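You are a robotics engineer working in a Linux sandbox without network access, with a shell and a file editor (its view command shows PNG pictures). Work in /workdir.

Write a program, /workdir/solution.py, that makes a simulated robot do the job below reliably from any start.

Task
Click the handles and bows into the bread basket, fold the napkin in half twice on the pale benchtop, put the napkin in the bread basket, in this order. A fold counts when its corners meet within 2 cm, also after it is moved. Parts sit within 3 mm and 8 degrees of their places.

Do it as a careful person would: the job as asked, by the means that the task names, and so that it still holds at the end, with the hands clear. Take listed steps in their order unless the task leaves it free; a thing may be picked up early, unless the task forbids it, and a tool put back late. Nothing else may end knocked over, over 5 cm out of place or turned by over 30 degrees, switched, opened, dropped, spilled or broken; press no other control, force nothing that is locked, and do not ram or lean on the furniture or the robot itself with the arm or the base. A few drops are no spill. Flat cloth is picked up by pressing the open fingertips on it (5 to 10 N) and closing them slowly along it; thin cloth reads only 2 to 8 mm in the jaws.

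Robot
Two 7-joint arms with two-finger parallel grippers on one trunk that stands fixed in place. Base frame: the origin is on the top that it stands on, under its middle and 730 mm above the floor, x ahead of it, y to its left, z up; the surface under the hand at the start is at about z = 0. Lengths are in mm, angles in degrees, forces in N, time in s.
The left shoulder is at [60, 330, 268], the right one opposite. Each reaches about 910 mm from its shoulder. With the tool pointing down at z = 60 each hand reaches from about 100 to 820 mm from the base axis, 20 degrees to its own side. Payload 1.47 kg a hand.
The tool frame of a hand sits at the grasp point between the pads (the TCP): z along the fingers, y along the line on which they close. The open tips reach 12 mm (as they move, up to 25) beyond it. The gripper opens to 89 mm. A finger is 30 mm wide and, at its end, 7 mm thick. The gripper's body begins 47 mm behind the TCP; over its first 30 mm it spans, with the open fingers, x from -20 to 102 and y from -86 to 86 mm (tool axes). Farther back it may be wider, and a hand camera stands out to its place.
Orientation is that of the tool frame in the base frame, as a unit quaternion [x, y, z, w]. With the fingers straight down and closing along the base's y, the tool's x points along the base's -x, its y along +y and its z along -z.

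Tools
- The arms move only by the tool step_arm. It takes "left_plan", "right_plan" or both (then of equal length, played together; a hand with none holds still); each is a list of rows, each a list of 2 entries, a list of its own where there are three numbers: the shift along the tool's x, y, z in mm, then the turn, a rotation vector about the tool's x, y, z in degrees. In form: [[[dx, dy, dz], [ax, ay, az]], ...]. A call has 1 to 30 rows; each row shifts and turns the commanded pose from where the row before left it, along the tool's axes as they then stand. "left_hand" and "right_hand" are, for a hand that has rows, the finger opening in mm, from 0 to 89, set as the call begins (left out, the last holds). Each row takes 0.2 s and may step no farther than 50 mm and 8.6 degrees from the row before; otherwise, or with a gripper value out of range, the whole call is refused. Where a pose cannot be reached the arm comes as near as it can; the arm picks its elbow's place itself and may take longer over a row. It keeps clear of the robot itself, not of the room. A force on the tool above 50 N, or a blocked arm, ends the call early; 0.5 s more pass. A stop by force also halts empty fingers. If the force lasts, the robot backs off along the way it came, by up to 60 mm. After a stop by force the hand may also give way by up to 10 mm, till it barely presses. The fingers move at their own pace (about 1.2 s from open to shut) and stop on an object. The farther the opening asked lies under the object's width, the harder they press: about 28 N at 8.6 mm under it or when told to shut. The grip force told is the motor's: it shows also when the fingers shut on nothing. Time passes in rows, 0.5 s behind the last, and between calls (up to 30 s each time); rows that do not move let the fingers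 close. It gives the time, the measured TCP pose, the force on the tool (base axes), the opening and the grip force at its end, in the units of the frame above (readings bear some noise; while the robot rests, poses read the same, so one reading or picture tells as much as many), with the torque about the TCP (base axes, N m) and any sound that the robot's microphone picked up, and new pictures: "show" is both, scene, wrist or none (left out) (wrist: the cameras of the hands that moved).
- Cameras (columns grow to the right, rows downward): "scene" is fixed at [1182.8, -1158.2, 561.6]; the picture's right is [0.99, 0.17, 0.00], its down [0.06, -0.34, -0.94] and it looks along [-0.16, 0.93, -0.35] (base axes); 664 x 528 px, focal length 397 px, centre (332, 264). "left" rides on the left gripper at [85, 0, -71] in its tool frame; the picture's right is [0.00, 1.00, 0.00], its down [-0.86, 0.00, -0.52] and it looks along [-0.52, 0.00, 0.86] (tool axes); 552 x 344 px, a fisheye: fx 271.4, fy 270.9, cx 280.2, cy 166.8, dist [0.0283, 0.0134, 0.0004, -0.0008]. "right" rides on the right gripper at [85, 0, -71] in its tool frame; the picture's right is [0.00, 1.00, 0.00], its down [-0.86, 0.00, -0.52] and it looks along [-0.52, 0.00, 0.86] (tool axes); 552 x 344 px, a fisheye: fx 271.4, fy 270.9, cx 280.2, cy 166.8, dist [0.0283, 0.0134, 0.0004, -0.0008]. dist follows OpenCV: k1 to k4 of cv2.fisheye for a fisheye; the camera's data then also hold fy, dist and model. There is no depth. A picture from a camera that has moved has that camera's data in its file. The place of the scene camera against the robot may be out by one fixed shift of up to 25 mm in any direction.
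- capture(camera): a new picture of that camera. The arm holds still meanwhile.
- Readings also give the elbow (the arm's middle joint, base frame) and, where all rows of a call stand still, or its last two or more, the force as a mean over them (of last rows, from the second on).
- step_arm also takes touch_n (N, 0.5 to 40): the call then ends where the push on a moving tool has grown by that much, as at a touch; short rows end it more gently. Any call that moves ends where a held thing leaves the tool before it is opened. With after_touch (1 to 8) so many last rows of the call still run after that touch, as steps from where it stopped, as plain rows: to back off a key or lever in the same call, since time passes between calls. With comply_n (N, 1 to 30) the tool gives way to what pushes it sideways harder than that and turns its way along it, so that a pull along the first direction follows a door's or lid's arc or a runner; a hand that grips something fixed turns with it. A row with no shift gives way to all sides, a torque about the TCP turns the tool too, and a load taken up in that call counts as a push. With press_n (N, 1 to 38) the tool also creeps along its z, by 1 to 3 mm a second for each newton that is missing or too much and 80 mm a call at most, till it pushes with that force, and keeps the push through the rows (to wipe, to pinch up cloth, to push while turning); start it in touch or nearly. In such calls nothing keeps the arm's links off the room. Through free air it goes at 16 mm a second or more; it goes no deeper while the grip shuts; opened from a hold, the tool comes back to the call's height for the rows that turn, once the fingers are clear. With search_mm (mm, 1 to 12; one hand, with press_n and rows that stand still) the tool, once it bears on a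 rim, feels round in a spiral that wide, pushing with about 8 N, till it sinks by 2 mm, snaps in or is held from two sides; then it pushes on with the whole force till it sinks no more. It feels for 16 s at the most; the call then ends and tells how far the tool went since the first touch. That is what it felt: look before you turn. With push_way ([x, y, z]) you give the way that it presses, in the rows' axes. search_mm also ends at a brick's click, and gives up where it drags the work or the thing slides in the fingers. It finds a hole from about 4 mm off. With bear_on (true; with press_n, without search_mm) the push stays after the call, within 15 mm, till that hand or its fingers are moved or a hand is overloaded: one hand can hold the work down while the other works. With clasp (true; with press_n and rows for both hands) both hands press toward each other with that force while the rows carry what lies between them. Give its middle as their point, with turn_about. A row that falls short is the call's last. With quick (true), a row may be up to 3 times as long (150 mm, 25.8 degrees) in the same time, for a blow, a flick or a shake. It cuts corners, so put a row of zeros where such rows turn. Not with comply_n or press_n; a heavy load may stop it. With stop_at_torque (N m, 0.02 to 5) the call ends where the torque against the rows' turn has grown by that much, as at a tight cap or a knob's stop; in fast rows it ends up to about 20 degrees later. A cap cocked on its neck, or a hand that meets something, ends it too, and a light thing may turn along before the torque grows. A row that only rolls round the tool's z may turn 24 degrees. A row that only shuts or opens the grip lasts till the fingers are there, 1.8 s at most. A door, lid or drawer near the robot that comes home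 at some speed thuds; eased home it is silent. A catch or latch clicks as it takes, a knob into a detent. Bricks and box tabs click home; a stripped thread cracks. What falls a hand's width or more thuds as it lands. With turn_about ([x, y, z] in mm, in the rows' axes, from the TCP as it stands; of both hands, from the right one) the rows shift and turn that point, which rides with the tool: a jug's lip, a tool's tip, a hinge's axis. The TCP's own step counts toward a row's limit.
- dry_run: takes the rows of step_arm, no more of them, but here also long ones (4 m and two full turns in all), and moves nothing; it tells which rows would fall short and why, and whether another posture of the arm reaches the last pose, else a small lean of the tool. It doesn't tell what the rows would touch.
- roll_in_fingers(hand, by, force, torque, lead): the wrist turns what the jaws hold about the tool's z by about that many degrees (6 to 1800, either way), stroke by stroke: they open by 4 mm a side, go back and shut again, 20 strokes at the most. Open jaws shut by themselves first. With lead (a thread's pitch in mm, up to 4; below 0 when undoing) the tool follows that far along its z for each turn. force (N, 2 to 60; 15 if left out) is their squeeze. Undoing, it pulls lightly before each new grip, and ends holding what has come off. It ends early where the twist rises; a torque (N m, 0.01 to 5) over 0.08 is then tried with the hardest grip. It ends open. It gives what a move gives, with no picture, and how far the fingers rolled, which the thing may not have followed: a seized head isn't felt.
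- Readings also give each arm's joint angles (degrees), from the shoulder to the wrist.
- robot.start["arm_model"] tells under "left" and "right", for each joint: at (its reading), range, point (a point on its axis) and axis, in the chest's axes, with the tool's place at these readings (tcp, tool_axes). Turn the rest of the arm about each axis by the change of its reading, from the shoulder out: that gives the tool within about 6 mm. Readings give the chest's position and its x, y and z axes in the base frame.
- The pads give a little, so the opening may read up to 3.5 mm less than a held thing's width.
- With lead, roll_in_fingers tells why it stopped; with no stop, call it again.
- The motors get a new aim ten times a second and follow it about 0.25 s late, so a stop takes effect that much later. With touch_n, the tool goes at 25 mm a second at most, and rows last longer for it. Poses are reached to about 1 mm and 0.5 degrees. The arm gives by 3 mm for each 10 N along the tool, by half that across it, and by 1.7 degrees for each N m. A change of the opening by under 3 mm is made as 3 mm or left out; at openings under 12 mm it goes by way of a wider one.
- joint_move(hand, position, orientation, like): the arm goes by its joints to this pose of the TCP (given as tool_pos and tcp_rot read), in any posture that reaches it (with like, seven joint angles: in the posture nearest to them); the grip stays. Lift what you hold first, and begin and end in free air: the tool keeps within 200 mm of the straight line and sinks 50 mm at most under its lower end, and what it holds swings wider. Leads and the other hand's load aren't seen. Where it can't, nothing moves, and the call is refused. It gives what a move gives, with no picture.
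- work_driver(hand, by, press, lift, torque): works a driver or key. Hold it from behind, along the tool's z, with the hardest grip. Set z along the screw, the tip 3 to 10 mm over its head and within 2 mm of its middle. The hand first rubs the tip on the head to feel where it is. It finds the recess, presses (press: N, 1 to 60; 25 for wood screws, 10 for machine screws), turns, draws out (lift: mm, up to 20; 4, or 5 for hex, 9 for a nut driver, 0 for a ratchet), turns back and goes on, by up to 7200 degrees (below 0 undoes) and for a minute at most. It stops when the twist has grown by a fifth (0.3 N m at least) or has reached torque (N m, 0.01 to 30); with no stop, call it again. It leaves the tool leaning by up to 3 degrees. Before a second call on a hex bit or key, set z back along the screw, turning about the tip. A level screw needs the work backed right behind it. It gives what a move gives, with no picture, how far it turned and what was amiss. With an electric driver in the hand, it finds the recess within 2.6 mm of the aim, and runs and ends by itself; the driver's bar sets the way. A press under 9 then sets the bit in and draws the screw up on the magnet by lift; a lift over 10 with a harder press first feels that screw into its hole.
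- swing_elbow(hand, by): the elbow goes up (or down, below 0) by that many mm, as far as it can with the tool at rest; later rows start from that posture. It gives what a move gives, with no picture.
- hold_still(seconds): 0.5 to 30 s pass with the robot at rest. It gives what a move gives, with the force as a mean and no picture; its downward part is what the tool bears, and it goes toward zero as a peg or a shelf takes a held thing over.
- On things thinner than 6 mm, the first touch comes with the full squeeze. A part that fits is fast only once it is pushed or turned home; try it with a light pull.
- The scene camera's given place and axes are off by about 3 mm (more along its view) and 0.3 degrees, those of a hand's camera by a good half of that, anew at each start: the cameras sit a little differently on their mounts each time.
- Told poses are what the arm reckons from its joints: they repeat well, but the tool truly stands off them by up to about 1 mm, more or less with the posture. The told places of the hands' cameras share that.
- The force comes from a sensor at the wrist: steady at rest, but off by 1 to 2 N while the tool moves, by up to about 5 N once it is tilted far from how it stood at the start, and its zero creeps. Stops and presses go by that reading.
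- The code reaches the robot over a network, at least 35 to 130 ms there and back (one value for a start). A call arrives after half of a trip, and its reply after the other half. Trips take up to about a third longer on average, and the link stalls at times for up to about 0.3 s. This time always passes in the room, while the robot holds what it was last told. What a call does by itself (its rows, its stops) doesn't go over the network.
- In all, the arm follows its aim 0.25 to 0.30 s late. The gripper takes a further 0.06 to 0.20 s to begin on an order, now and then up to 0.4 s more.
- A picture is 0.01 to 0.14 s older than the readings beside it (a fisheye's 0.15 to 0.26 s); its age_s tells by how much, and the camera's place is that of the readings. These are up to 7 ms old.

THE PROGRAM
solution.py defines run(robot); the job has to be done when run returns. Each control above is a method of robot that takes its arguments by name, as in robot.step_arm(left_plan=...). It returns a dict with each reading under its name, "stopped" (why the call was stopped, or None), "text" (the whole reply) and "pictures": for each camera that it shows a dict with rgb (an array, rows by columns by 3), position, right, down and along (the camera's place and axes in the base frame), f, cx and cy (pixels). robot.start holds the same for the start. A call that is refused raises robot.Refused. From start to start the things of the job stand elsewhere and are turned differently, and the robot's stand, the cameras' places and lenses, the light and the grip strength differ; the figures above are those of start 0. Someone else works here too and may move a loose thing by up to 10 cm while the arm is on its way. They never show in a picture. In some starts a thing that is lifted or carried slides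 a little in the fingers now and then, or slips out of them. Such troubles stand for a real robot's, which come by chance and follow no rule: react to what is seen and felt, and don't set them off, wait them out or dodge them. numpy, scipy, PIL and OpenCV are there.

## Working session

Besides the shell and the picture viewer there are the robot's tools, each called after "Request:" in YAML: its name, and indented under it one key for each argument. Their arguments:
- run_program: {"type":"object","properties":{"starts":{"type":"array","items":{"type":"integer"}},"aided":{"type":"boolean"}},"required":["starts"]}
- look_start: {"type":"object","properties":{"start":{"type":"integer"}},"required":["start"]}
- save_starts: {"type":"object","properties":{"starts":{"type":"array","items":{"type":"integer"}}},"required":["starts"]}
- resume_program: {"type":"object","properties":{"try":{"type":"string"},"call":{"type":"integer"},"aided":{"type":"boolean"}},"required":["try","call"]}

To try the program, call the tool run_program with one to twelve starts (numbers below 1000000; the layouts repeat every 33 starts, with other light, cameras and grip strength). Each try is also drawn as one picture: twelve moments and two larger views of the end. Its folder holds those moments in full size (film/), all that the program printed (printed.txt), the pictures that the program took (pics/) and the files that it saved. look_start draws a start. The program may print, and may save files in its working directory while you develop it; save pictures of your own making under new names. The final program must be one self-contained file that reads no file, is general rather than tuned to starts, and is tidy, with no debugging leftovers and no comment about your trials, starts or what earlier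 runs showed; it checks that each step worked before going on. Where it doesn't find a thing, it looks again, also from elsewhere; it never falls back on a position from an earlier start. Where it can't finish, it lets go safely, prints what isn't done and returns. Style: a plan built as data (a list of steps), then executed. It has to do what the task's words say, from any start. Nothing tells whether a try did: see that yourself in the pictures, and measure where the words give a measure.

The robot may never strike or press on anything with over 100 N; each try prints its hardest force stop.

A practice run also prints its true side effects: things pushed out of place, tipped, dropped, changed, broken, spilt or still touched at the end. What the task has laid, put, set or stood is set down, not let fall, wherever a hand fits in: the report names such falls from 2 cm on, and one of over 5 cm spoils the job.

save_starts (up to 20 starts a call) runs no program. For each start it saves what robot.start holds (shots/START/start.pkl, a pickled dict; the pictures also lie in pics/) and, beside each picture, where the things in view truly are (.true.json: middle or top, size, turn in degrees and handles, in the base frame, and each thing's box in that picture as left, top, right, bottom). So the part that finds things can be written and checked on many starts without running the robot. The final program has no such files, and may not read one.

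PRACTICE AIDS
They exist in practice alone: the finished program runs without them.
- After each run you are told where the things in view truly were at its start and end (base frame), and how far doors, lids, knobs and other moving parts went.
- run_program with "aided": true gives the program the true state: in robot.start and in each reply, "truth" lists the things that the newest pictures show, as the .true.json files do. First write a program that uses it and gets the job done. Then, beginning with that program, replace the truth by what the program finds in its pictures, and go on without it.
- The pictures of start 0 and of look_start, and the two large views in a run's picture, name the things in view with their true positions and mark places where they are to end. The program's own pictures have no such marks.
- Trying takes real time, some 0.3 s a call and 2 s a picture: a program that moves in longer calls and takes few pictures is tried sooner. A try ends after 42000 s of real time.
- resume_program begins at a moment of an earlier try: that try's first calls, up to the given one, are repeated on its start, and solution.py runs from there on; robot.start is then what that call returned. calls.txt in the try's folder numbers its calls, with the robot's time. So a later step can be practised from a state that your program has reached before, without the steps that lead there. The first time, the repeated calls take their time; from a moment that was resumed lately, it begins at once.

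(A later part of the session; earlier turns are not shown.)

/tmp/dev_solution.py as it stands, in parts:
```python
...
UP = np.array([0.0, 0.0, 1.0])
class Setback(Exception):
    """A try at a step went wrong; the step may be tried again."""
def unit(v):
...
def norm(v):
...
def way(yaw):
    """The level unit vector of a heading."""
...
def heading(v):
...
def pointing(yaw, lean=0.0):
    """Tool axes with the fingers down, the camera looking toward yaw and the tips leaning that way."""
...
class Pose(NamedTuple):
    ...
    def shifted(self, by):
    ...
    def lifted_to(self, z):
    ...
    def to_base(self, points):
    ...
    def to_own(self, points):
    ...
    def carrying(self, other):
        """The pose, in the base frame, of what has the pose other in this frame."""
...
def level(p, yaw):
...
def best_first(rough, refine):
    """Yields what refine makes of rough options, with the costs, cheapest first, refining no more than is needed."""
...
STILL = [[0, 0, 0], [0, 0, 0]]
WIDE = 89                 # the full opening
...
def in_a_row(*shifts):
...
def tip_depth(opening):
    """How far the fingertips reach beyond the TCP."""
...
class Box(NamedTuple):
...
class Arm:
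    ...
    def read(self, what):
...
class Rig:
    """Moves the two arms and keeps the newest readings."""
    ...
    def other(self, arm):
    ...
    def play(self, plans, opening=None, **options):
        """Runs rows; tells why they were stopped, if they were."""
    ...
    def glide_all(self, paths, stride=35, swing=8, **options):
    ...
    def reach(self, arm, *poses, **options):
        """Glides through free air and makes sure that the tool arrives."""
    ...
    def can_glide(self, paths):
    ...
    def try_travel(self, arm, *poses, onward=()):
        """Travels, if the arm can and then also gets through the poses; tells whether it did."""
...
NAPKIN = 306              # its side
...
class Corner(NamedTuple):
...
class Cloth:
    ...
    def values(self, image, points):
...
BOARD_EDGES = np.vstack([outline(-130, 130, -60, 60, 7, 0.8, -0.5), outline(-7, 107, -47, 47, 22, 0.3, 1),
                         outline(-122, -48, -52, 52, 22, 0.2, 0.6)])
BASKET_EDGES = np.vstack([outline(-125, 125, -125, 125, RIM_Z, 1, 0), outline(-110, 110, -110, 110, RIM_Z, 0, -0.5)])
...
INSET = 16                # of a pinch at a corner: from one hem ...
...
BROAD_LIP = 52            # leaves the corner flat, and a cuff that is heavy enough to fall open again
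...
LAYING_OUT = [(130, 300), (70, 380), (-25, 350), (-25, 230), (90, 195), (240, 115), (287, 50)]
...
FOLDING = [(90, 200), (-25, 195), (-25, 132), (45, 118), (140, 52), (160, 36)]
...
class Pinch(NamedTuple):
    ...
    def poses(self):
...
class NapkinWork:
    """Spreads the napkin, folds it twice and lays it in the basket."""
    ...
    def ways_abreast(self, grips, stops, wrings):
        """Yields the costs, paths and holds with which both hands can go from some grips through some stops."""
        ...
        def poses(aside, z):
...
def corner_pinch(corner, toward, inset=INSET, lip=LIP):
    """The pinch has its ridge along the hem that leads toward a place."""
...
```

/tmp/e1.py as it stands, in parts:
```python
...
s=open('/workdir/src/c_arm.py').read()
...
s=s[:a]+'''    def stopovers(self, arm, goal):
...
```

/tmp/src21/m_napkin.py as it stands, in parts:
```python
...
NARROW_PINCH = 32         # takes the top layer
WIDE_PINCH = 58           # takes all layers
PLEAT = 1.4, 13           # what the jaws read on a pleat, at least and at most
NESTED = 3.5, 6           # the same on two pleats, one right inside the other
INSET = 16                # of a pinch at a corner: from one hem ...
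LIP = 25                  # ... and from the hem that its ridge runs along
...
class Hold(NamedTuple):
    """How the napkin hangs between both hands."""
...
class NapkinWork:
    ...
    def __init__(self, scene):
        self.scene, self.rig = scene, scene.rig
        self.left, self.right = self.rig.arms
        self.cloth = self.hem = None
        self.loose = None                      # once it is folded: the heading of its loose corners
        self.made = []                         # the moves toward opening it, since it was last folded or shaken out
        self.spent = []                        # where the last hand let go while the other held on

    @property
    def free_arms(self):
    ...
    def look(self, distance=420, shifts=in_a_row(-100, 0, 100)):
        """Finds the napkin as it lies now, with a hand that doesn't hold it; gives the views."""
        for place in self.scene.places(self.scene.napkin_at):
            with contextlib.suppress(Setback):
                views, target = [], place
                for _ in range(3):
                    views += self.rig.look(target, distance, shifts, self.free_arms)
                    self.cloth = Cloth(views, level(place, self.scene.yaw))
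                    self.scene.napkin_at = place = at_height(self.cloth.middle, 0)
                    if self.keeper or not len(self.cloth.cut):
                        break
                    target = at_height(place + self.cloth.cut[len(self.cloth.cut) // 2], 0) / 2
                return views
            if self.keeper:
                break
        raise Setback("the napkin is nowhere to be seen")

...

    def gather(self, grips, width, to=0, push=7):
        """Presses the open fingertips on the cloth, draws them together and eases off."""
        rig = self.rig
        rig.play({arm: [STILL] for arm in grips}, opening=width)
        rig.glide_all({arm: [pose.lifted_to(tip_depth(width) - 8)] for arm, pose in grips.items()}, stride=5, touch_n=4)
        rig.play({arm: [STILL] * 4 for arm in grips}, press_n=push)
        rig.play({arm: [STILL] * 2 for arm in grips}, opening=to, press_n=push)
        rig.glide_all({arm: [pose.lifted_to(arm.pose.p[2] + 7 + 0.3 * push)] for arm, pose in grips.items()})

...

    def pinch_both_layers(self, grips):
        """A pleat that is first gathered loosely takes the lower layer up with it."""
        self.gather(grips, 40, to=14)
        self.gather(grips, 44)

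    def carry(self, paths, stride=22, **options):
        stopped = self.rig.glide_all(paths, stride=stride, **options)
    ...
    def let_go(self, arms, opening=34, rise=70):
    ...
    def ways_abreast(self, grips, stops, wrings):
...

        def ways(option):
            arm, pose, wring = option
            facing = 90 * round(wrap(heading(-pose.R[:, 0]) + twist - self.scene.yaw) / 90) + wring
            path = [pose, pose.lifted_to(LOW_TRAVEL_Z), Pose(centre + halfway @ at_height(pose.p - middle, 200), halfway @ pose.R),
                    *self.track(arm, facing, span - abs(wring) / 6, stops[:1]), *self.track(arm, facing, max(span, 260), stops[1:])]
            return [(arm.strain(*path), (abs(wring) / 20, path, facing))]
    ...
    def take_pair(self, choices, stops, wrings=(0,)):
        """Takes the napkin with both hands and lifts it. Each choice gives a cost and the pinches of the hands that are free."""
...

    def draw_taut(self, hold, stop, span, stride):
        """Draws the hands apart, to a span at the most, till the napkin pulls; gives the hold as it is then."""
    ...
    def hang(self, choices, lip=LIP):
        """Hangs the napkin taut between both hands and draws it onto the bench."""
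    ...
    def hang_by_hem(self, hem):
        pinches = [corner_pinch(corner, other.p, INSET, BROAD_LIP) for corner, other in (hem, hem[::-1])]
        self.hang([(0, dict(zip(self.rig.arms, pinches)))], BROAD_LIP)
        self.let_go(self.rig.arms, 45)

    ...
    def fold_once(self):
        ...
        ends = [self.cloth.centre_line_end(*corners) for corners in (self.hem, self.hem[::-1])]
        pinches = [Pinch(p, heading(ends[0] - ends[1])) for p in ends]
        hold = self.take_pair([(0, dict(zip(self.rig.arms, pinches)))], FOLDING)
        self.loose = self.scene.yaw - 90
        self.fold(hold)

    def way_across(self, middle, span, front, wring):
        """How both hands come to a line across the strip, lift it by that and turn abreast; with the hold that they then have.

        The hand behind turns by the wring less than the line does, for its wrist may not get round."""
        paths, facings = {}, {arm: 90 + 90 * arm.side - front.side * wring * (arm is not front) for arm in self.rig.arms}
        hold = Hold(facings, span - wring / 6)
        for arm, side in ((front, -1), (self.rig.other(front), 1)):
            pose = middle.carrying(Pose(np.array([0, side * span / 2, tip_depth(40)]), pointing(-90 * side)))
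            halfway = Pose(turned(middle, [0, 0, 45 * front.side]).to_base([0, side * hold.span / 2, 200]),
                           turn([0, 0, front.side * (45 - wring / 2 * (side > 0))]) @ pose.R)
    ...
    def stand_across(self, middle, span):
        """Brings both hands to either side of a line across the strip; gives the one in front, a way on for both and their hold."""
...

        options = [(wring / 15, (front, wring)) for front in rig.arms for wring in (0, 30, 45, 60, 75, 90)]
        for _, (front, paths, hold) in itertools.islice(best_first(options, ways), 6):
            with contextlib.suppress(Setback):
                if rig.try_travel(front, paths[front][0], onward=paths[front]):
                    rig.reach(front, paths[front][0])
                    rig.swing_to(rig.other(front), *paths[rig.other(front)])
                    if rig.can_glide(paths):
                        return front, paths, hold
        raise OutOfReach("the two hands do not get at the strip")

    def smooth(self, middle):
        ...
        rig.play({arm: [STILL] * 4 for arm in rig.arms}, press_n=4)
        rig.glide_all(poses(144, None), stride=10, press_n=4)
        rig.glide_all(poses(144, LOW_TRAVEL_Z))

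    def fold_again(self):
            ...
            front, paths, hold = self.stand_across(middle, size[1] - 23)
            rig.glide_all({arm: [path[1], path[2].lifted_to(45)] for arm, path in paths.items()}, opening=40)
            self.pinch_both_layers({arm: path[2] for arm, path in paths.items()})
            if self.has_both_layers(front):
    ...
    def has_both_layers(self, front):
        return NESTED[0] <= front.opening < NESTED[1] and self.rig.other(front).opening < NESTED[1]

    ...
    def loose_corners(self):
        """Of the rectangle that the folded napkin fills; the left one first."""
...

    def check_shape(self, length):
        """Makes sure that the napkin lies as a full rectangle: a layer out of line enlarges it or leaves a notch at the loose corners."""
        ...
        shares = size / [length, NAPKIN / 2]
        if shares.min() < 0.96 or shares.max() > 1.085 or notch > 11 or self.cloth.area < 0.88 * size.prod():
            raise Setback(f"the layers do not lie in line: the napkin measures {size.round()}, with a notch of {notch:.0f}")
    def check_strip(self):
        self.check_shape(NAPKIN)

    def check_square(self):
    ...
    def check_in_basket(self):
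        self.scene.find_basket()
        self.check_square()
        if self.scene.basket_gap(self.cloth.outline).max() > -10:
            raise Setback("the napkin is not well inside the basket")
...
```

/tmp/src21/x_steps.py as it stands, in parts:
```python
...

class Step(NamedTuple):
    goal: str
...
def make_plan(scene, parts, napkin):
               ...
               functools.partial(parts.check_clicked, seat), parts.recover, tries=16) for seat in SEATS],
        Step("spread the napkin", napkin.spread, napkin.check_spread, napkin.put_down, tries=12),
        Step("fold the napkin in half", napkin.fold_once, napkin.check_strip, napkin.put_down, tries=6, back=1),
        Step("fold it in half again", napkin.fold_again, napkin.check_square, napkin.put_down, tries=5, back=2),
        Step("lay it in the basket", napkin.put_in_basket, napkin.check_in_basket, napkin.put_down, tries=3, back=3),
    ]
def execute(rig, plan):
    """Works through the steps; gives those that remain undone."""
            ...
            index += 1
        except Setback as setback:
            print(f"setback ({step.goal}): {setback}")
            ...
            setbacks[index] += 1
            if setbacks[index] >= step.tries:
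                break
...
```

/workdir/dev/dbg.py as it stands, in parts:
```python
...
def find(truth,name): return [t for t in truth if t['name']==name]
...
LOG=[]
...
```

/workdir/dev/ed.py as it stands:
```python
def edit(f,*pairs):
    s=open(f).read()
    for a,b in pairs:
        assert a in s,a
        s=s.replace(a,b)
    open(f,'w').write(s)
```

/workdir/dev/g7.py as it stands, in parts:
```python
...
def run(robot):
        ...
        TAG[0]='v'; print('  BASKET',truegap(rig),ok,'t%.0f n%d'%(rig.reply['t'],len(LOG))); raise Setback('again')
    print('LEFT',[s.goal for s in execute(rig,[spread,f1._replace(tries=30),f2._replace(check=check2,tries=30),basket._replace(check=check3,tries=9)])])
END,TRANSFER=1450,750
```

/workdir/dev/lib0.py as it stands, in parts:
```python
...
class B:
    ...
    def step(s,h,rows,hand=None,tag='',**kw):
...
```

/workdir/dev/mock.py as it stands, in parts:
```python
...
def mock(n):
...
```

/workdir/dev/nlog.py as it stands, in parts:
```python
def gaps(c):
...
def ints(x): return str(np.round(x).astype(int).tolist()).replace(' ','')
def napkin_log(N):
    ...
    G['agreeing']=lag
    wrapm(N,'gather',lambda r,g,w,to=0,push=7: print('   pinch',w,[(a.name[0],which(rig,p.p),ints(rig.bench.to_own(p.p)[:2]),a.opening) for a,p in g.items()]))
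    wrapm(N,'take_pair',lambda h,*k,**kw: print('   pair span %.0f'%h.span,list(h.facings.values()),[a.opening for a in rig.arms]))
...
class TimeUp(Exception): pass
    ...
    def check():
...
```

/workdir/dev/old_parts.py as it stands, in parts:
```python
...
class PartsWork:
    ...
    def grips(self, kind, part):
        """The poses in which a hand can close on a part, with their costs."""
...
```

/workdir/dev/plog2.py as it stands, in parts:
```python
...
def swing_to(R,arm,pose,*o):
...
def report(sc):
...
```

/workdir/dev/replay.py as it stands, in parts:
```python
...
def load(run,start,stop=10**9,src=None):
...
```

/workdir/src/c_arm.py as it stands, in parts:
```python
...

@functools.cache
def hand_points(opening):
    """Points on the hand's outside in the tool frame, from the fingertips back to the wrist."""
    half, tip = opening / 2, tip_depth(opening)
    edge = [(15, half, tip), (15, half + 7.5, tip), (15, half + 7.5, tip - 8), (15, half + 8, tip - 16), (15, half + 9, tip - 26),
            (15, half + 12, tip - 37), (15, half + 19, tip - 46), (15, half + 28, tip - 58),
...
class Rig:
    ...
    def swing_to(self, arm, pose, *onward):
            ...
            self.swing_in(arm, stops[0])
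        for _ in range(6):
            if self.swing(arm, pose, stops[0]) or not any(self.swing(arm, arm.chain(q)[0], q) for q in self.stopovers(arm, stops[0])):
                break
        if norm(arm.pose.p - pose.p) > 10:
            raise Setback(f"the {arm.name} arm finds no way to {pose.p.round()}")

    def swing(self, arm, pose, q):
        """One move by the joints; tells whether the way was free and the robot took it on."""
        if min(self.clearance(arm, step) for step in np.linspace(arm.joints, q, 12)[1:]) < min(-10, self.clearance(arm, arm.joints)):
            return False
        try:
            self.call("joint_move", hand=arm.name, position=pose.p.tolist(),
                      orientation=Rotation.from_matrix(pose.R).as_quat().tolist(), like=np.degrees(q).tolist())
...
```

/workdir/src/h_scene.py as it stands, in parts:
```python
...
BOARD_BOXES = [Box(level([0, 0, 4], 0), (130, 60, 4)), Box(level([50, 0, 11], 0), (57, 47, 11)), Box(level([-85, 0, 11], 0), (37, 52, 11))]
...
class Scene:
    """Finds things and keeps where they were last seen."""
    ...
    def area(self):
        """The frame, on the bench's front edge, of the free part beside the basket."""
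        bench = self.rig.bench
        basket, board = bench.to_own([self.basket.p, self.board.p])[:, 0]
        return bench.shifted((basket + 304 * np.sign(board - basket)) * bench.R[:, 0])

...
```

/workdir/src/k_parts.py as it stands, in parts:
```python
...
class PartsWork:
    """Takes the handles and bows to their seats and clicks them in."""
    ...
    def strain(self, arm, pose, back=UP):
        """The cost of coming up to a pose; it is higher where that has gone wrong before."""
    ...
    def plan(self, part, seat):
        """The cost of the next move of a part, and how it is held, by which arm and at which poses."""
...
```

```bash
cd /workdir && head -3 runs/121_start160/calls.txt | cut -c1-200; awk '{t=$0; match(t,/t *=? *[0-9.]+/);} {print}' runs/121_start160/calls.txt | grep -E " (156[0-9]|157[0-9]|158[0-9])\.[0-9]" | cut -c1-150; cat dev/mocknap.py | cut -c1-260; cat dev/dbg.py | cut -c1-220 | head -50
```

```text
1 8.0 s joint_move
2 10.9 s joint_move
3 12.4 s step_arm
1028 1561.0 s step_arm
1029 1561.0 s capture
1030 1562.5 s step_arm
1031 1562.5 s capture
1032 1569.4 s joint_move
1033 1569.5 s dry_run
1034 1570.6 s step_arm
1035 1574.3 s joint_move
1036 1574.4 s dry_run
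1037 1575.9 s step_arm
1038 1575.9 s dry_run
1039 1577.1 s step_arm
1040 1577.9 s step_arm
1041 1580.4 s step_arm
1042 1581.8 s step_arm
1043 1583.3 s step_arm
1044 1584.3 s step_arm
1045 1585.5 s step_arm
1046 1586.3 s step_arm
1047 1588.7 s step_arm
import sys,time
exec(open('/workdir/dev/mock.py').read())
class Fake:
    def __init__(s,pose,size): s.pose,s.size=pose,np.array(size,float); s.middle=pose.p; s.cover=s.size.prod()/NAPKIN**2
    def rectangle(s,yaw):
        k=round(wrap(yaw-heading(s.pose.R[:,0]))/90); return level(s.pose.p,heading(s.pose.R[:,0])+90*k),(s.size[::-1] if k%2 else s.size)
    def halfway(s,p,yaw): q=s.pose.to_own(p); return s.pose.to_base([0,q[1],0])
    def centre_line_end(s,a,b): return a.p+22*unit(b.p-a.p)+153*s.pose.R[:,1]
    def pinch_near(s,p): return Pinch(p,heading(s.pose.R[:,0]))
def stage(name,f,m):
    t=time.process_time(); t0=m.s['t']
    try: f(); r='ok'
    except Setback as e: r='SETBACK '+str(e)
    print(f'  {name} {r} c{time.process_time()-t:.0f} s{m.s["t"]-t0:.0f}',end='')
for n in map(int,sys.argv[1:]):
    m,rig,scene=mock(n); B=rig.bench; N=NapkinWork(scene); rig.flip_cost=6; print('layout',n,end='')
    tp=N.take_pair; N.take_pair=lambda *a,**k:(h:=tp(*a,**k),print(' [hold',round(h.span),list(h.facings.values()),end=']'))[0]
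    sq=B.carrying(level([0,160,0],0)); N.cloth=Fake(sq,(306,306))
    N.hem=tuple(Corner(sq.to_base([x,-153,0]),scene.yaw+a,0,1) for x,a in((153,135),(-153,45)))
    stage('hem',lambda:N.hang_by_hem(N.hem),m)
    stage('fold1',N.fold_once,m)
    strip=N.cloth=Fake(B.carrying(level([8,98,0],0)),(316,160))
    stage('unfold1',lambda:N.hang_by_hem(N.loose_corners()),m)
    sa=N.stand_across; N.stand_across=lambda *a:(r:=sa(*a),print(' [front',r[0].name,list(r[2].facings.values()),'%.1f'%rig.strain(r[1]),end=']'))[0]
    tries=iter((0,1)); N.has_both_layers=lambda f:next(tries); N.check_strip=lambda:None
    stage('fold2',N.fold_again,m); loose=N.loose; print(' loose',round(wrap(loose-scene.yaw)),end='')
    N.cloth=Fake(B.carrying(level([0,98,0],0)),(160,160))
    stage('unfold2',lambda:N.peel(N.loose_corners()),m)
    N.look=lambda *a:None; N.loose=loose
    stage('basket',N.put_in_basket,m); print([a.name for a in rig.arms if not a.parked],end='')
    N.cloth=Fake(scene.basket,(160,160))
    stage('dangle',lambda:(N.dangle([]),N.put_down()),m); print()
# ---- dev helpers
import pickle, time
np.set_printoptions(precision=1,suppress=True,linewidth=170)
def extra(l):
    return [x[:200] for x in l['text'].split('\n') if not x.startswith(('left_','right_','t:','chest')) and 'joints allow' not in x and 'stops so far' not in x]
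def say(arm,tag=''):
    l=arm.rig.reply
    print(tag,arm.name[0],'t',l['t'],'p',arm.pose.p,'F',arm.force,'o',arm.opening,'g',arm.read('gripper_force'),extra(l) or '')
def true_bench(truth):
    t=[t for t in truth if t['name']=='pale benchtop'][0]
    f=level(t['top'],t['yaw']); return level(f.to_base([0,-400,0]),t['yaw'])
def find(truth,name): return [t for t in truth if t['name']==name]
def true_basket(truth):
    t=[t for t in truth if t['name']=='bread basket' and 'centre' in t][0]
    return level(at_height(t['centre'],0),t['yaw'])
def nap(rig,cam='scene',tag='',quiet=False):
    for c in [cam,'scene','right','left']:
        T=rig.robot.capture(camera=c)['truth']; t=find(T,'napkin')
        if t: break
    t=t[0]; c=np.array(t['own_corners'])
    if not quiet: print('  NAP',tag,rig.bench.to_own(c).round().astype(int).tolist(),'open',t['lies_open'],'top',t['top_z'],'sides',norm(c-np.roll(c,-1,0)).round().astype(int).tolist())
    return c
def lookdown(rig,target,h=430,arms=None,alone=True):
    best=None
    for arm in arms or rig.arms:
        for y in range(0,360,30):
            R=pointing(y,-31); c=np.array([target[0],target[1],h])+way(y)*h*0.25
            P=Pose(c-R@[85,0,-71],R); s=arm.strain(P)
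            if best is None or s<best[0]: best=(s,arm,P)
    rig.travel(best[1],best[2],alone=alone); return best[1]
MODEL={'left': {'at': [27.25, 6.54, 11.41, 88.71, -1.3, 84.89, -141.3], 'range': [[-175.0, 175.0], [-116.0, 118.0], [-175.0, 175.0], [-3.0, 181.0], [-175.0, 175.0], [-95.0, 178.0], [-175.0, 175.0]], 'point': [[60.0, 330.
def resumed(robot,bench=None):
    robot.start.setdefault('arm_model',MODEL)
    if 'left_tool_pos' not in robot.start:
        r=robot.hold_still(seconds=0.5); r.pop('pictures',None); robot.start.update(r)
    rig=Rig(robot)
    T=sum([robot.capture(camera=c)['truth'] for c in ('scene','left','right')],[]) if bench is None else None
    rig.bench=true_bench(T) if bench is None else level(level(bench[:2]+[0],bench[2]).to_base([0,-400,0]),bench[2])
    return rig
LOG=[]
def hook(rig):
    cap=rig.robot.capture
    def see(arm):
        r=cap(camera=arm.name); rig.truth=r.get('truth'); rig.pic=r['pictures'][arm.name]; return View(rig.pic)
    rig.see=see
def keep(rig,tag,**kw):
    LOG.append(dict(tag=tag,pic=rig.pic,truth=rig.truth,t=rig.reply['t'],bench=tuple(rig.bench),**kw)); pickle.dump(LOG,open('log.pkl','wb'))
def tc(rig,tag=None):
    t=find(rig.truth,'napkin')[0]; c=np.array(t['own_corners'])
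    if tag: print('  NAP',tag,rig.bench.to_own(c).round().astype(int).tolist(),t['lies_open'],'top',t['top_z'],'sides',norm(c-np.roll(c,-1,0)).round().astype(int).tolist())
```

```bash
cd /workdir && cat > /tmp/fe.py <<'E'
import sys
exec(open('/workdir/dev/mocknap.py').read().split("for n in map")[0])
for n in map(int,sys.argv[1:]):
    m,rig,scene=mock(n); B=rig.bench; N=NapkinWork(scene); rig.flip_cost=6
    rig.boxes=rig.boxes[1:]+[Box(scene.board.carrying(b.pose),b.half) for b in BOARD_BOXES]
    cs=B.to_own(scene.board.to_base([(x,y,0) for x in(-130,130) for y in(-60,60)])); print('layout',n,'board',cs[cs[:,0].argmax()][:2].round(),end=' ')
    for what in 'hf':
      print(' |',what,end=' ')
      for du in (-30,-15,0,15,30):
        sq=B.carrying(level([du,178,0],0)); hem=tuple(Corner(sq.to_base([x,-155,0]),scene.yaw+a,0,1) for x,a in((155,135),(-155,45)))
        if what=='h': P=[corner_pinch(c,o.p,INSET,BROAD_LIP) for c,o in(hem,hem[::-1])]; stops=[(d-27*(d>200),z) for d,z in LAYING_OUT]; wr=(0,90,-90)
        else: P=[Pinch(sq.to_base([x,0,0]),scene.yaw) for x in(133,-133)]; stops=FOLDING; wr=(0,)
        c=min([w[0] for w in N.ways_abreast({a:p.poses() for a,p in zip(rig.arms,P)},stops,wr)],default=np.inf)
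        print('%.0f'%c,end=' ')
    print()
E
(python3 /tmp/fe.py 28 0 4 14 13 1 2 & python3 /tmp/fe.py 17 18 20 3 5 6 7; wait)
```

```text
layout 28 board [-155.  219.]  | h inf 2 2 2 inf  | f inf inf 1 1 inf 
layout 0 board [-180.  214.]  | h 2 2 2 2 inf  | f inf 1 1 1 inf 
layout 4 board [-206.  104.]  | h 5 5 5 5 inf  | f 2 2 2 2 inf 
layout 14 board [-198.  122.]  | h 3 3 3 3 inf  | f 5 13 14 13 inf 
layout 13 board [-190.  100.]  | h 2 2 2 2 inf  | f 1 1 1 1 inf 
layout 1 board [-177.  190.]  | h 2 2 2 2 inf  | f inf 1 1 1 inf 
layout 2 board [-164.  189.]  | h inf 2 2 2 inf  | f inf inf 1 1 inf 
layout 17 board [-184.   99.]  | h inf 3 3 3 inf  | f 4 4 4 4 inf 
layout 18 board [-195.  242.]  | h 4 4 4 4 inf  | f 4 4 4 4 inf 
layout 20 board [-185.  193.]  | h 4 4 4 4 inf  | f 4 4 4 4 inf 
layout 3 board [-188.  213.]  | h 2 2 2 2 inf  | f 1 1 1 1 inf 
layout 5 board [-149.  113.]  | h 2 2 2 2 inf  | f inf inf 1 1 inf 
layout 6 board [-155.  229.]  | h 2 2 2 2 inf  | f inf inf 1 1 inf 
layout 7 board [-168.  229.]  | h 2 2 2 2 inf  | f inf 1 1 1 inf 
```

```bash
cd /workdir && cat > /tmp/mv.py <<'E'
import pickle,glob,numpy as np,sys
for f in sorted(glob.glob('runs/125_*/log.pkl')+glob.glob('runs/10[0-7]_*/log.pkl')):
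    L=pickle.load(open(f,'rb')); last={}; out=[]
    for l in L:
        for t in l['truth'] or []:
            if t['name'] in('bread basket','handle board','napkin') and 'centre' in t:
                p=np.array(t['centre'][:2])
                if t['name'] in last and np.linalg.norm(p-last[t['name']])>15: out.append((t['name'][-6:],round(l['t']),(p-last[t['name']]).round().tolist()))
                last[t['name']]=p
    print(f[5:-8],out,end='; ')
E
python3 /tmp/mv.py; for s in runs/121_start*; do echo -n "${s#runs/121_start}: "; grep -m1 " NAP " $s/log.txt | cut -c1-90; done
```

```text
112:   NAP t910 n107 [[-77,208,1],[-73,279,1],[70,481,1],[-77,371,1]] d[71,310,163,247,92,184] 
125:   NAP t918 n79 [[-6,182,1],[17,245,1],[176,446,1],[19,338,1]] d[67,321,158,257,93,191] are
129:   NAP t713 n86 [[-3,248,1],[8,319,1],[138,518,1],[-14,386,1]] d[72,305,138,238,71,201] are
136:   NAP t914 n199 [[-93,203,1],[-78,262,1],[79,442,1],[-61,361,7]] d[61,294,161,239,101,162]
146:   NAP t912 n143 [[-7,260,9],[-4,325,1],[159,501,1],[-21,422,1]] d[66,293,163,240,98,197] a
149:   NAP t736 n88 [[-69,126,1],[-65,200,1],[35,420,1],[-98,263,1]] d[74,312,140,242,71,206] a
150:   NAP t808 n102 [[-62,273,1],[-48,327,1],[80,543,1],[-35,408,9]] d[56,305,138,251,82,178] 
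152:   NAP t860 n94 [[-97,153,1],[-56,220,1],[109,413,1],[-63,339,1]] d[79,332,189,254,119,187]
155:   NAP t939 n75 [[-69,179,1],[-65,240,1],[73,447,1],[-71,311,1]] d[61,303,132,249,72,198] a
158:   NAP t729 n80 [[-3,182,1],[21,245,1],[182,445,1],[23,338,1]] d[67,321,158,257,93,191] are
160:   NAP t909 n73 [[-73,157,1],[-50,223,1],[59,432,1],[-95,293,1]] d[70,305,137,235,83,207] a
163:   NAP t662 n79 [[-59,250,1],[-49,316,1],[105,484,1],[-53,383,1]] d[67,286,134,228,67,188] 
```

```bash
cd /workdir && python3 - <<'E'
import pickle,numpy as np
L=pickle.load(open('runs/125_start136/log.pkl','rb'))
for l in L:
    if 380<l['t']<470:
        print(round(l['t']),[(t['centre'][:2],t['yaw']) for t in l['truth'] if t['name']=='bread basket' and 'centre' in t],end=';')
E
grep -E "^ *(3[5-9][0-9]|4[0-9][0-9]) |pressed|setback" runs/125_start136/log.txt | cut -c1-140 | head -12; grep -l -i "someone\|was moved" runs/*/printed.txt runs/*/calls.txt 2>/dev/null | head
```

```text
384 [];386 [];388 [];409 [];432 [([325.0, 196.0], 92.0)];434 [];436 [([325.0, 196.0], 92.0)];456 [];463 [([325.0, 196.0], 92.0)];464 [([325.0, 196.0], 92.0)];469 [([325.0, 196.0], 92.0)];469 [([325.0, 196.0], 92.0)];   pressed 25 137 True dz -0.6
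   pressed 25 192 True dz -0.5
setback (click in the left bow): the fingers met something on their way to the bow
setback (click in the left bow): the bow has slipped
  409 take loops r l-10 hold [-11,7] o 37.5 t90(90) d[-0.9,-0.3,0.0] y0 
  456 take loops l l-36 hold [-6,4] o 37.5 t66(66) d[0.6,0.9,1.6] y0 firm
   pressed 38 577 True z 89
   pressed 38 764 True z 87
   pressed 38 1052 True z 87
```

```bash
cd /workdir && cat > sq.sh <<'E'
#!/bin/bash
# compact napkin log: sq.sh RUN START [from t] [to t]
sed -n '/^NAPKIN/,$p' runs/$1_start$2/log.txt | grep -E "NAP|==|seen|setback|done|taut|FOLD|BASKET|VAR|!!" | sed 's/ n[0-9]* / /; s/ d\[[^]]*\]//; s/rect.*//; s/np.float64//g; s/area //; s/seen //; s/None//; s/setback ([^)]*)/ SB/; s/the napkin//g; s/hang_//; s/== //; s/0\.\([0-9]\)/.\1/g; s/True/T/g; s/False/F/g; s/; the commanded.*//; s/step_arm//' | tr -d "'[]()" | awk '/NAP/{printf "\n"}{printf " %s",$0}' | sed 's/  */ /g; s/, /,/g; s/^ NAP t//' | awk -v a=${3:-0} -v b=${4:-99999} '$1+0>=a && $1+0<=b' | cut -c1-260
E
chmod +x sq.sh; for s in 150 155; do ./sq.sh 121 $s 0 2000; done
```

```text
 NAPKIN 793.9 503,465,0,-157,465,0
808 -62,273,1,-48,327,1,80,543,1,-35,408,9 .27 c2:1,.98,c0:3,.88 draw_out
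850 107,28,1,100,89,1,109,338,1,46,166,1 .21 c2:1,.98,c3:3,.95 taut 129>187 2.4,2.0 on
898 138,249,5,161,158,4,-96,59,1,-80,269,10 .58 c2:1,.98,c1:3,.97 taut 202>240 2.4,2.0 on
944 -101,107,1,51,43,1,137,279,29,-92,320,1 .68 put_down
967 -101,107,1,51,43,1,145,286,1,-91,319,1 .67 c1:5,.97,c2:28,.93,c0:67,.9 taut 197>210 2.0,3.6 by_pair
1027 -50,299,6,120,279,13,120,23,1,-153,35,24 .82 put_down
1049 -50,301,3,118,278,7,120,23,1,-153,35,24 .82 c2:1,.98,c1:25,.94 draw_aside
1087 -36,283,3,132,274,7,154,19,1,-120,12,24 .82 c2:3,.98,c1:29,.96,c3:9,.93,c0:64,.91 taut 257>291 2.4,2.4 by_pair
1150 -35,66,1,130,24,1,157,284,1,-148,286,19 .78 put_down
1178 -35,66,1,130,24,1,155,288,3,-145,318,20 .81 c1:4,.98,c2:20,.97,c0:72,.95,c2:57,.9,c2:57,.9 draw_aside
1227 -93,31,1,72,-14,-11,127,239,4,-158,310,14 .85 c2:21,.92,c0:65,.9 taut 315>349 2.4,2.8 by_pair
1292 -86,283,15,16,176,1,164,282,96,55,139,15 .46 taut 160>158 2.0,1.6 on SB: would not open out put_down
1343 -137,143,1,-121,322,8,71,298,18,-74,263,14 .39 c1:2,.98,c2:86,.9,c0:73,.9,c2:3,.88 dangle
1394 7,101,5,-43,158,1,-60,128,18,121,320,23 .35 !! 143.7 stopped in row 6 left hand: the held thing left the tool taut 223>277 .8,1.6 on
1452 -149,254,10,-166,201,1,-134,-5,14,-76,35,19 .31 c2:51,.92,c2:3,.91,c0:52,.91 put_down
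1468 -149,255,10,-167,201,1,-134,-5,14,-76,35,19 .37 c2:58,.95,c2:12,.91 draw_out SB: is nowhere to be seen put_down
1516 -149,254,11,-168,200,1,-137,-8,13,-85,34,20 .35 c3:19,.9,c0:73,.88 dangle
1563 -20,62,3,58,161,1,-75,112,1,-115,293,1 .36 c0:66,.96,c1:92,.91 taut 241>298 2.0,2.0 on
1612 156,223,5,173,102,4,-130,69,1,-136,255,7 .74 put_down
1646 157,224,8,173,102,4,-130,69,1,-135,256,8 .75 c2:1,.98,c1:4,.98,c0:88,.96,c3:56,.92 308,T,F taut 271>289 2.0,2.0 by_hem
1729 157,27,1,154,234,10,-155,243,1,-139,38,8 .88 c0:4,.97,c1:49,.95,c2:50,.95,c3:13,.94 312,F,T taut 289>300 2.0,2.0 by_hem
1811 163,230,3,141,24,4,-171,43,1,-131,228,7 .84 c1:1,.98,c2:2,.97,c0:49,.95,c3:60,.93 312,T,T done: spread taut 271>280 2.4,2.4
1893 150,25,1,150,25,5,-161,23,3,-150,41,9 .52 done: fold in half VAR C 6.4 22.0 t1967 smooth
1989 149,27,1,153,32,5,-159,26,1,-152,49,9 .53 VAR D 3.2 2.8 t2068 smooth

 NAPKIN 926.0 564,145,0,99,613,0
939 -69,179,1,-65,240,1,73,447,1,-71,311,1 .29 c2:1,.99 draw_out
986 118,26,7,68,69,5,73,323,1,34,126,1 .25 c2:2,.98,c3:3,.96 taut 259>329 2.0,2.7 on
1046 158,233,2,61,147,3,-156,297,16,-30,151,1 .38 c3:3,.98,c1:3,.98,c0:91,.86 taut 236>292 2.0,2.7 on
1094 81,73,1,178,279,13,-127,296,1,62,253,4 .37 c0:5,.9,c2:9,.87 taut 224>243 2.0,2.0 on
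1137 -116,275,17,115,272,13,75,83,1,-67,21,1 .70 put_down
1161 -120,261,9,114,272,12,75,84,1,-67,21,1 .70 c3:1,.98,c0:33,.94,c1:55,.92,c2:75,.92 draw_aside
1204 -143,253,7,93,239,11,48,51,1,-124,13,1 .73 c3:3,.98,c0:35,.96,c2:68,.95,c1:57,.94 taut 241>272 2.0,2.0 by_pair
1271 -85,279,24,-44,57,1,146,26,1,160,287,4 .76 put_down
1295 -79,330,6,-44,57,1,146,26,1,158,289,8 .80 c2:3,.98,c3:26,.95,c1:58,.9 draw_aside
1337 -79,330,1,-24,44,1,168,18,1,173,277,8 .82 c2:3,.97,c3:25,.96,c1:56,.91 taut 249>271 2.0,2.3 by_pair
1419 -140,17,1,171,36,4,152,296,1,-121,323,27 1.00 put_down
1445 -140,17,1,171,36,4,148,342,2,-122,324,27 1.03 c1:4,.98,c0:2,.98,c2:3,.97,c3:14,.93 314,T,T taut 282>293 2.0,2.0 by_hem SB: would not open out put_down
1521 -137,236,2,171,236,10,171,30,1,-131,24,1 .88 c2:2,.98,c3:0,.98,c0:52,.96,c1:52,.95 304,T,T done: spread taut 273>286 2.0,2.0
1607 -138,24,1,176,26,4,172,26,5,-133,21,2 .54 done: fold in half SB: the two hands do not get at the strip put_down
1622 -138,24,1,176,26,4,172,26,5,-133,21,2 .54 c1:3,.98,c0:4,.97,c0:155,.96,c1:151,.96 316,T,F taut 286>295 2.0,2.0 by_hem
1698 -131,25,1,183,33,5,174,235,2,-132,238,2 .88 c1:4,.99,c0:3,.98,c3:51,.97,c2:46,.93 315,T,T done: spread taut 271>281 2.0,2.0
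1772 -133,21,1,181,21,6,181,26,1,-131,24,1 .53 done: fold in half SB: the two hands do not get at the strip put_down
1787 -133,21,1,181,21,6,181,26,1,-131,24,1 .54 c1:4,.98,c2:148,.98,c0:3,.98,c3:154,.97 314,T,F taut 286>297 2.0,2.3 by_hem
1865 -141,229,2,171,228,10,172,18,1,-140,20,1 .89 c3:2,.98,c2:2,.98,c0:52,.97,c1:50,.97 313,T,T done: spread taut 274>282 2.0,2.0
1941 -140,25,1,174,26,3,175,28,3,-137,24,3 .53 done: fold in half VAR E 2.0 2.3 t1960 smooth
1981 -152,31,1,161,30,3,163,32,4,-147,29,3 .52 SB: the two hands do not get at the strip put_down
1993 -152,31,1,161,30,3,163,32,4,-147,29,3 .52 c2:149,.99,c2:3,.97,c3:2,.96 314,T,F taut 288>299 2.0,2.3 by_hem
```

```bash
cd /workdir && cp -r src /tmp/src22 && cat > /tmp/e.py <<'E'
exec(open('/workdir/dev/ed.py').read())
edit('src/h_scene.py',
('''        """The frame, on the bench's front edge, of the free part beside the basket."""
        bench = self.rig.bench
        basket, board = bench.to_own([self.basket.p, self.board.p])[:, 0]
        return bench.shifted((basket + 304 * np.sign(board - basket)) * bench.R[:, 0])''',
'''        """The frame, on the bench's front edge, of the free part between the basket and the board."""
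        bench = self.rig.bench
        along = bench.R[:, 0] * np.sign(bench.R[:, 0] @ (self.basket.p - self.board.p))
        near, far = (self.basket.to_base(BASKET_EDGES[:, :3]) @ along).min(), (self.board.to_base(BOARD_EDGES[:, :3]) @ along).max()
        return bench.shifted((near - np.clip((near - far) / 2, 170, 185) - bench.p @ along) * along)'''))
edit('src/m_napkin.py',
('''WIDE_PINCH = 58           # takes all layers
PLEAT = 1.4, 13           # what the jaws read on a pleat, at least and at most
NESTED = 3.5, 6           # the same on two pleats, one right inside the other
''','''DOUBLE_PINCH = 44         # takes two layers
WIDE_PINCH = 58           # takes all layers
PLEAT = 1.4, 13           # what the jaws read on a pleat, at least and at most
NESTED = 3, 5             # the same on two pleats, one right inside the other
'''),
('''    def gather(self, grips, width, to=0, push=7):''','''    def gather(self, grips, width, push=7):'''),
('''opening=to, press_n=push)
        rig.glide_all({arm: [pose.lifted_to(arm.pose.p[2] + 7 + 0.3 * push)] for arm, pose in grips.items()})''',
'''opening=0, press_n=push)
        rig.glide_all({arm: [arm.pose.shifted((7 + 0.3 * push) * UP)] for arm in grips})'''),
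('''    def pinch_both_layers(self, grips):
        """A pleat that is first gathered loosely takes the lower layer up with it."""
        self.gather(grips, 40, to=14)
        self.gather(grips, 44)

''',''),
('''        for _ in range(3):
            self.rig.play({arm: [STILL] * 2 for arm in arms}, opening=opening)
''','''        opening = max(opening, *(min(arm.opening + 8, WIDE) for arm in arms))
        for _ in range(3):
            self.rig.play({arm: [STILL] * 2 for arm in arms}, opening=opening)
'''),
('''    def draw_taut(self, hold, stop, span, stride):''','''    def or_farther_in(self, left, right):
        """The choice of two pinches as they are and, for want of room, nearer to each other."""
        along = unit(left.p - right.p)
        return [((a + b) / 2, {self.left: left._replace(p=left.p - a * along), self.right: right._replace(p=right.p + b * along)})
                for a, b in itertools.product((0, 12, 24, 48), repeat=2)]

    def draw_taut(self, hold, stop, span, stride):'''),
('''        self.hang([(0, dict(zip(self.rig.arms, pinches)))], BROAD_LIP)
''','''        self.hang(self.or_farther_in(*pinches), BROAD_LIP)
'''),
('''        pinches = [Pinch(p, heading(ends[0] - ends[1])) for p in ends]
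        hold = self.take_pair([(0, dict(zip(self.rig.arms, pinches)))], FOLDING)
''','''        hold = self.take_pair(self.or_farther_in(*(Pinch(p, heading(ends[0] - ends[1])) for p in ends)), FOLDING)
'''),
('''    def way_across(self, middle, span, front, wring):
        """How both hands come to a line across the strip, lift it by that and turn abreast; with the hold that they then have.

        The hand behind turns by the wring less than the line does, for its wrist may not get round."""
        paths, facings = {}, {arm: 90 + 90 * arm.side - front.side * wring * (arm is not front) for arm in self.rig.arms}
        hold = Hold(facings, span - wring / 6)
        for arm, side in ((front, -1), (self.rig.other(front), 1)):
            pose = middle.carrying(Pose(np.array([0, side * span / 2, tip_depth(40)]), pointing(-90 * side)))
''','''    def way_across(self, middle, span, front, wring, skew):
        """How both hands come to a line across the strip, lift it by that and turn abreast; with the hold that they then have.

        The hand behind stands askew to the line and turns by the wring less than that does, for its wrist may not get round."""
        paths, facings = {}, {arm: 90 + 90 * arm.side + (skew - front.side * wring) * (arm is not front) for arm in self.rig.arms}
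        hold = Hold(facings, span - wring / 6)
        for arm, side in ((front, -1), (self.rig.other(front), 1)):
            pose = middle.carrying(Pose(np.array([0, side * span / 2, tip_depth(DOUBLE_PINCH)]), pointing(-90 * side + skew * (side > 0))))
'''),
('''        options = [(wring / 15, (front, wring)) for front in rig.arms for wring in (0, 30, 45, 60, 75, 90)]
        for _, (front, paths, hold) in itertools.islice(best_first(options, ways), 6):
            with contextlib.suppress(Setback):
                if rig.try_travel(front, paths[front][0], onward=paths[front]):
                    rig.reach(front, paths[front][0])
                    rig.swing_to(rig.other(front), *paths[rig.other(front)])
                    if rig.can_glide(paths):
                        return front, paths, hold
        raise''','''        for _ in range(6):
            options = [(wring / 15 + abs(skew) / 2 + sum(6 * (arm is front) + 30 * (arm is front and other == wring) for arm, other in self.balked),
                        (front, wring, skew)) for front, wring, skew in itertools.product(rig.arms, (0, 30, 45, 60, 75, 90), (0, 7, -7, 15, -15))]
            for _, (front, wring, paths, hold) in itertools.islice(best_first(options, ways), 1):
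                with contextlib.suppress(Setback):
                    if rig.try_travel(front, paths[front][0], onward=paths[front]):
                        rig.reach(front, paths[front][0])
                        rig.swing_to(rig.other(front), *paths[rig.other(front)])
                        if rig.can_glide(paths):
                            return front, paths, hold
                self.balked.append((front, wring))
        raise'''),
('''        def ways(option):
            paths, hold = self.way_across(middle, span, *option)
            return [(rig.strain(paths), (option[0], paths, hold))]
''','''        @functools.cache
        def ways(option):
            paths, hold = self.way_across(middle, span, *option)
            return [(rig.strain(paths), (*option[:2], paths, hold))]
'''),
('''        self.spent = []                        # where the last hand let go while the other held on
''','''        self.spent = []                        # where the last hand let go while the other held on
        self.balked = []                       # the hands in front and the wrings with which the arms did not get across the strip
'''),
('poses(144, None)','poses(126, None)'),('poses(144, LOW','poses(126, LOW'),
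('''for arm, path in paths.items()}, opening=40)
            self.pinch_both_layers({arm: path[2] for arm, path in paths.items()})''','''for arm, path in paths.items()}, opening=DOUBLE_PINCH)
            self.gather({arm: path[2] for arm, path in paths.items()}, DOUBLE_PINCH, push=20)'''),
('''and self.rig.other(front).opening < NESTED[1]''','''and PLEAT[0] < self.rig.other(front).opening < NESTED[1]'''),
)
E
python3 /tmp/e.py; cat > /tmp/j8.py <<'E'
import sys
exec(open('/workdir/dev/mocknap.py').read().split("for n in map")[0])
for n in map(int,sys.argv[1:]):
    print('layout',n,end='')
    for u,ang in ((0,0),(15,-4),(15,-10),(-10,10),(25,4)):
        m,rig,scene=mock(n); B=rig.bench; N=NapkinWork(scene); rig.flip_cost=6; t=time.process_time()
        try: f,p,h=N.stand_across(B.carrying(level([u,100,0],ang)),135); r=f'{f.name[0]} {list(h.facings.values())} {rig.strain(p):.0f}'
        except Setback: r='NONE'
        print(f' | {ang}: {r} c{time.process_time()-t:.0f}',end='')
    print()
E
(python3 /tmp/j8.py 0 4 14  & python3 /tmp/j8.py 17 18 20; wait) | cut -c1-250
```

```text
layout 17 | 0: l [180, -45] 8 c1 | -4: l [180, -45] 10 c1 | -10: NONE c2 | 10: l [180, -45] 8 c1 | 4: l [180, -45] 8 c1
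layout 18 | 0: r [225, 0] 7 c1 | -4: r [225, 0] 7 c1 | -10: r [225, 0] 7 c1 | 10: r [225, 0] 8 c2 | 4: r [225, 0] 7 c1
layout 20 | 0: r [240, 0] 5 c1 | -4: r [240, 0] 5 c1 | -10: r [240, 0] 5 c1 | 10: r [240, 0] 6 c1 | 4: r [240, 0] 5 c1
layout 0 | 0: l [180, 0] 6 c0 | -4: l [180, 7] 6 c1 | -10: l [180, 15] 6 c2 | 10: l [180, 0] 5 c0 | 4: l [180, 0] 6 c0
layout 4 | 0: r [240, 0] 5 c1 | -4: r [240, 0] 5 c1 | -10: r [240, 0] 5 c1 | 10: r [240, 0] 6 c1 | 4: r [240, 0] 5 c1
layout 14 | 0: r [225, 0] 9 c2 | -4: r [225, 0] 9 c2 | -10: r [225, 0] 8 c2 | 10: l [180, 0] 9 c1 | 4: r [225, 0] 9 c2
```

```bash
cd /workdir && cat > /tmp/e.py <<'E'
exec(open('/workdir/dev/ed.py').read())
edit('src/m_napkin.py',
('def check_shape(self, length):','def check_shape(self, length, most_share=1.085, most_notch=11):'),
('shares.max() > 1.085 or notch > 11','shares.max() > most_share or notch > most_notch'),
('self.check_shape(NAPKIN)\n','self.check_shape(NAPKIN, most_notch=14)\n'),
('''        self.check_square()
        if self.scene''','''        self.check_shape(NAPKIN / 2, most_share=1.1)
        if self.scene'''))
edit('src/x_steps.py',
('class Step(','PATIENCE = 6000      # the time after which no step is tried anew\n\n\nclass Step('),
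('tries=12','tries=30'),('tries=6, back','tries=15, back'),('tries=5, back','tries=15, back'),('tries=3, back','tries=8, back'),
('except Setback as setback:','except (Setback, ValueError, IndexError) as setback:      # the last two where a picture shows nothing of use'),
('if setbacks[index] >= step.tries:','if setbacks[index] >= step.tries or rig.reply["t"] > PATIENCE:'))
E
python3 /tmp/e.py; grep -n "LIMIT" dev/plog2.py | cut -c1-250; grep -n "def guarded" -A12 dev/dbg.py | cut -c1-160; cat > dev/g8.py <<'E'
def truegap(rig):
    for l in LOG[::-1][:6]:
        t=find(l['truth'],'napkin')
        if t: return max(gaps(np.array(t[0]['own_corners'])))
    return -1
@logged
def run(robot):
    global N_
    import traceback
    rig=Rig(robot); sc=Scene(rig); W=PartsWork(sc); N=N_=NapkinWork(sc); napkin_log(N); plan=make_plan(sc,W,N); LIMIT[0]=1000
    try: execute(rig,plan[:6]); report(sc)
    except TimeoutError: print('PARTS TIMEOUT'); W.let_go()
    TAG[0]='v'; t0=rig.reply['t']; LIMIT[0]=t0+END; print('NAPKIN',t0,ints(rig.bench.to_own([a.base for a in rig.arms]+[sc.area.p,sc.basket.p])))
    spread,f1,f2,basket=plan[6:]; OUT['checks']=[]
    def checked(name,check):
        n=len(LOG)
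        try: check(); ok=True
        except Setback as e: print('  check:',e); ok=False
        m=len(LOG); TAG[0]='corner'
        with contextlib.suppress(Setback,IndexError): rig.look(N.loose_corners()[0].p+30*way(N.loose+180),215,in_a_row(-50,50))
        TAG[0]='v'; g=truegap(rig); print('  '+name,g,ok,'t%.0f n%d'%(rig.reply['t'],len(LOG)))
        OUT['checks'].append(dict(name=name,gap=g,ok=ok,loose=N.loose,yaw=sc.yaw,basket=tuple(sc.basket),wide=LOG[n:m],close=LOG[m:])); return g
    def check2():
        if checked('FOLD2',N.check_square)>19: raise Setback('again')
    def check3(): checked('BASKET',N.check_in_basket); raise Setback('again')
    def traced(step):
        def work():
            try: step.work()
            except (ValueError,IndexError): traceback.print_exc(file=sys.stdout); raise
        return step._replace(work=work)
    print('LEFT',[s.goal for s in execute(rig,[traced(s) for s in(spread,f1,f2._replace(check=check2),basket._replace(check=check3))])])
END=1500
E
sed -i 's/lambda r,g,w,to=0,push=7/lambda r,g,w,push=7/' dev/nlog.py; ./mk.sh dev/dbg.py dev/plog.py dev/plog2.py dev/ts.py dev/nlog.py dev/g8.py; (python3 dev/mocknap.py 0 4 14 28 & python3 dev/mocknap.py 17 18 20 5; wait) | cut -c1-420; cat /tmp/mg7.py | cut -c1-250
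```

```text
54:_c2=Rig.call; LIMIT=[1300]
56:    if self.reply['t']>LIMIT[0]: LIMIT[0]=1e9; raise TimeoutError('limit')
58:def guarded(fn):
59-    def run(robot):
60-        try: fn(robot)
61-        except Exception as e:
62-            import traceback; print('EXC',repr(e)[:200],[(f.name,f.lineno) for f in traceback.extract_tb(e.__traceback__)[1:]])
63-    return run
64-def cs(rig,tag,cam='left'):
65-    for c in (cam,'scene'):
66-        r=rig.robot.capture(camera=c); t=find(r['truth'],'napkin')
67-        if t: break
68-    c=rig.bench.to_own(np.array(t[0]['own_corners']))
69-    print(f'  {tag:8s}',str(c.round().astype(int).tolist()).replace(' ',''),'tips',[str(rig.bench.to_own(a.pose.to_base([0,0,25])).round().astype(int).tolist
70-    return c
checked
layout 17 [hold 274 [-180, -180]]  hem ok c0 s40 [hold 262 [0, -180]]  fold1 ok c0 s42 [hold 284 [-180, -180]]  unfold1 ok c0 s42 [front left [180, -45] 8.5] [front left [180, -45] 8.5]  fold2 ok c2 s60 loose -45  unfold2 SETBACK no hand can take the napkin where it lies c0 s0  basket ok c0 s29['left']  dangle ok c1 s29
layout 18 [hold 274 [0, -180]]  hem ok c0 s40 [hold 262 [0, -180]]  fold1 ok c0 s42 [hold 284 [0, -180]]  unfold1 ok c0 s42 [front right [225, 0] 7.1] [front right [225, 0] 7.1]  fold2 ok c3 s60 loose -135 [hold 150 [-90, 0]]  unfold2 ok c0 s42  basket ok c0 s32['right']  dangle ok c1 s28
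layout 20 [hold 274 [0, -180]]  hem ok c0 s40 [hold 262 [0, -180]]  fold1 ok c0 s42 [hold 284 [0, -180]]  unfold1 ok c0 s42 [front right [240, 0] 5.0] [front right [240, 0] 5.0]  fold2 ok c2 s60 loose -135 [hold 150 [-90, 0]]  unfold2 ok c0 s42  basket ok c0 s32['right']  dangle ok c1 s28
layout 5 [hold 274 [0, 0]]  hem ok c0 s40 [hold 262 [0, 0]]  fold1 ok c0 s42 [hold 284 [0, 0]]  unfold1 ok c0 s42 [front left [180, 0] 5.7] [front left [180, 0] 5.7]  fold2 ok c1 s60 loose -45 [hold 150 [90, 90]]  unfold2 ok c0 s43  basket ok c0 s32['right']  dangle ok c1 s28
layout 0 [hold 274 [0, 0]]  hem ok c0 s40 [hold 262 [0, 0]]  fold1 ok c0 s42 [hold 284 [0, 0]]  unfold1 ok c0 s42 [front left [180, 0] 5.7] [front left [180, 0] 5.7]  fold2 ok c1 s60 loose -45 [hold 150 [90, 90]]  unfold2 ok c0 s43  basket ok c0 s32['right']  dangle ok c1 s28
layout 4 [hold 274 [0, -180]]  hem ok c0 s40 [hold 262 [0, -180]]  fold1 ok c0 s42 [hold 284 [0, -180]]  unfold1 ok c0 s42 [front right [240, 0] 5.0] [front right [240, 0] 5.0]  fold2 ok c2 s60 loose -135 [hold 150 [-90, 0]]  unfold2 ok c0 s42  basket ok c0 s32['right']  dangle ok c1 s28
layout 14 [hold 274 [0, 0]]  hem ok c0 s40 [hold 262 [0, 0]]  fold1 ok c0 s42 [hold 284 [0, 0]]  unfold1 ok c0 s42 [front right [225, 0] 8.7] [front right [225, 0] 8.7]  fold2 ok c5 s60 loose -135 [hold 150 [-90, 0]]  unfold2 ok c0 s42  basket ok c0 s32['left']  dangle ok c1 s29
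layout 28 [hold 274 [0, 0]]  hem ok c0 s40 [hold 262 [0, 0]]  fold1 ok c0 s42 [hold 284 [0, 0]]  unfold1 ok c0 s42 [front left [180, 0] 5.7] [front left [180, 0] 5.7]  fold2 ok c1 s60 loose -45 [hold 150 [90, 90]]  unfold2 ok c0 s43  basket ok c0 s32['right']  dangle ok c1 s28
import sys
src=open('/workdir/dev/mocknap.py').read().split("for n in map")[0]
exec(src)
LOG=[]
exec(open('/workdir/dev/nlog.py').read()); exec(open('/workdir/dev/g7.py').read().split('@logged')[0])
m,rig,scene=mock(0); B=rig.bench; N=NapkinWork(scene); rig.flip_cost=6; rig.truth=[]; napkin_log(N); variants(N,5)
N.cloth=Fake(B.carrying(level([8,98,0],0)),(316,160)); N.check_strip=lambda:None
stage('fold2',N.fold_again,m); m.grip=4
stage('fold2',N.fold_again,m)
N.cloth=Fake(B.carrying(level([0,98,0],0)),(160,160))
stage('peel',lambda:N.peel(N.loose_corners()),m)
```

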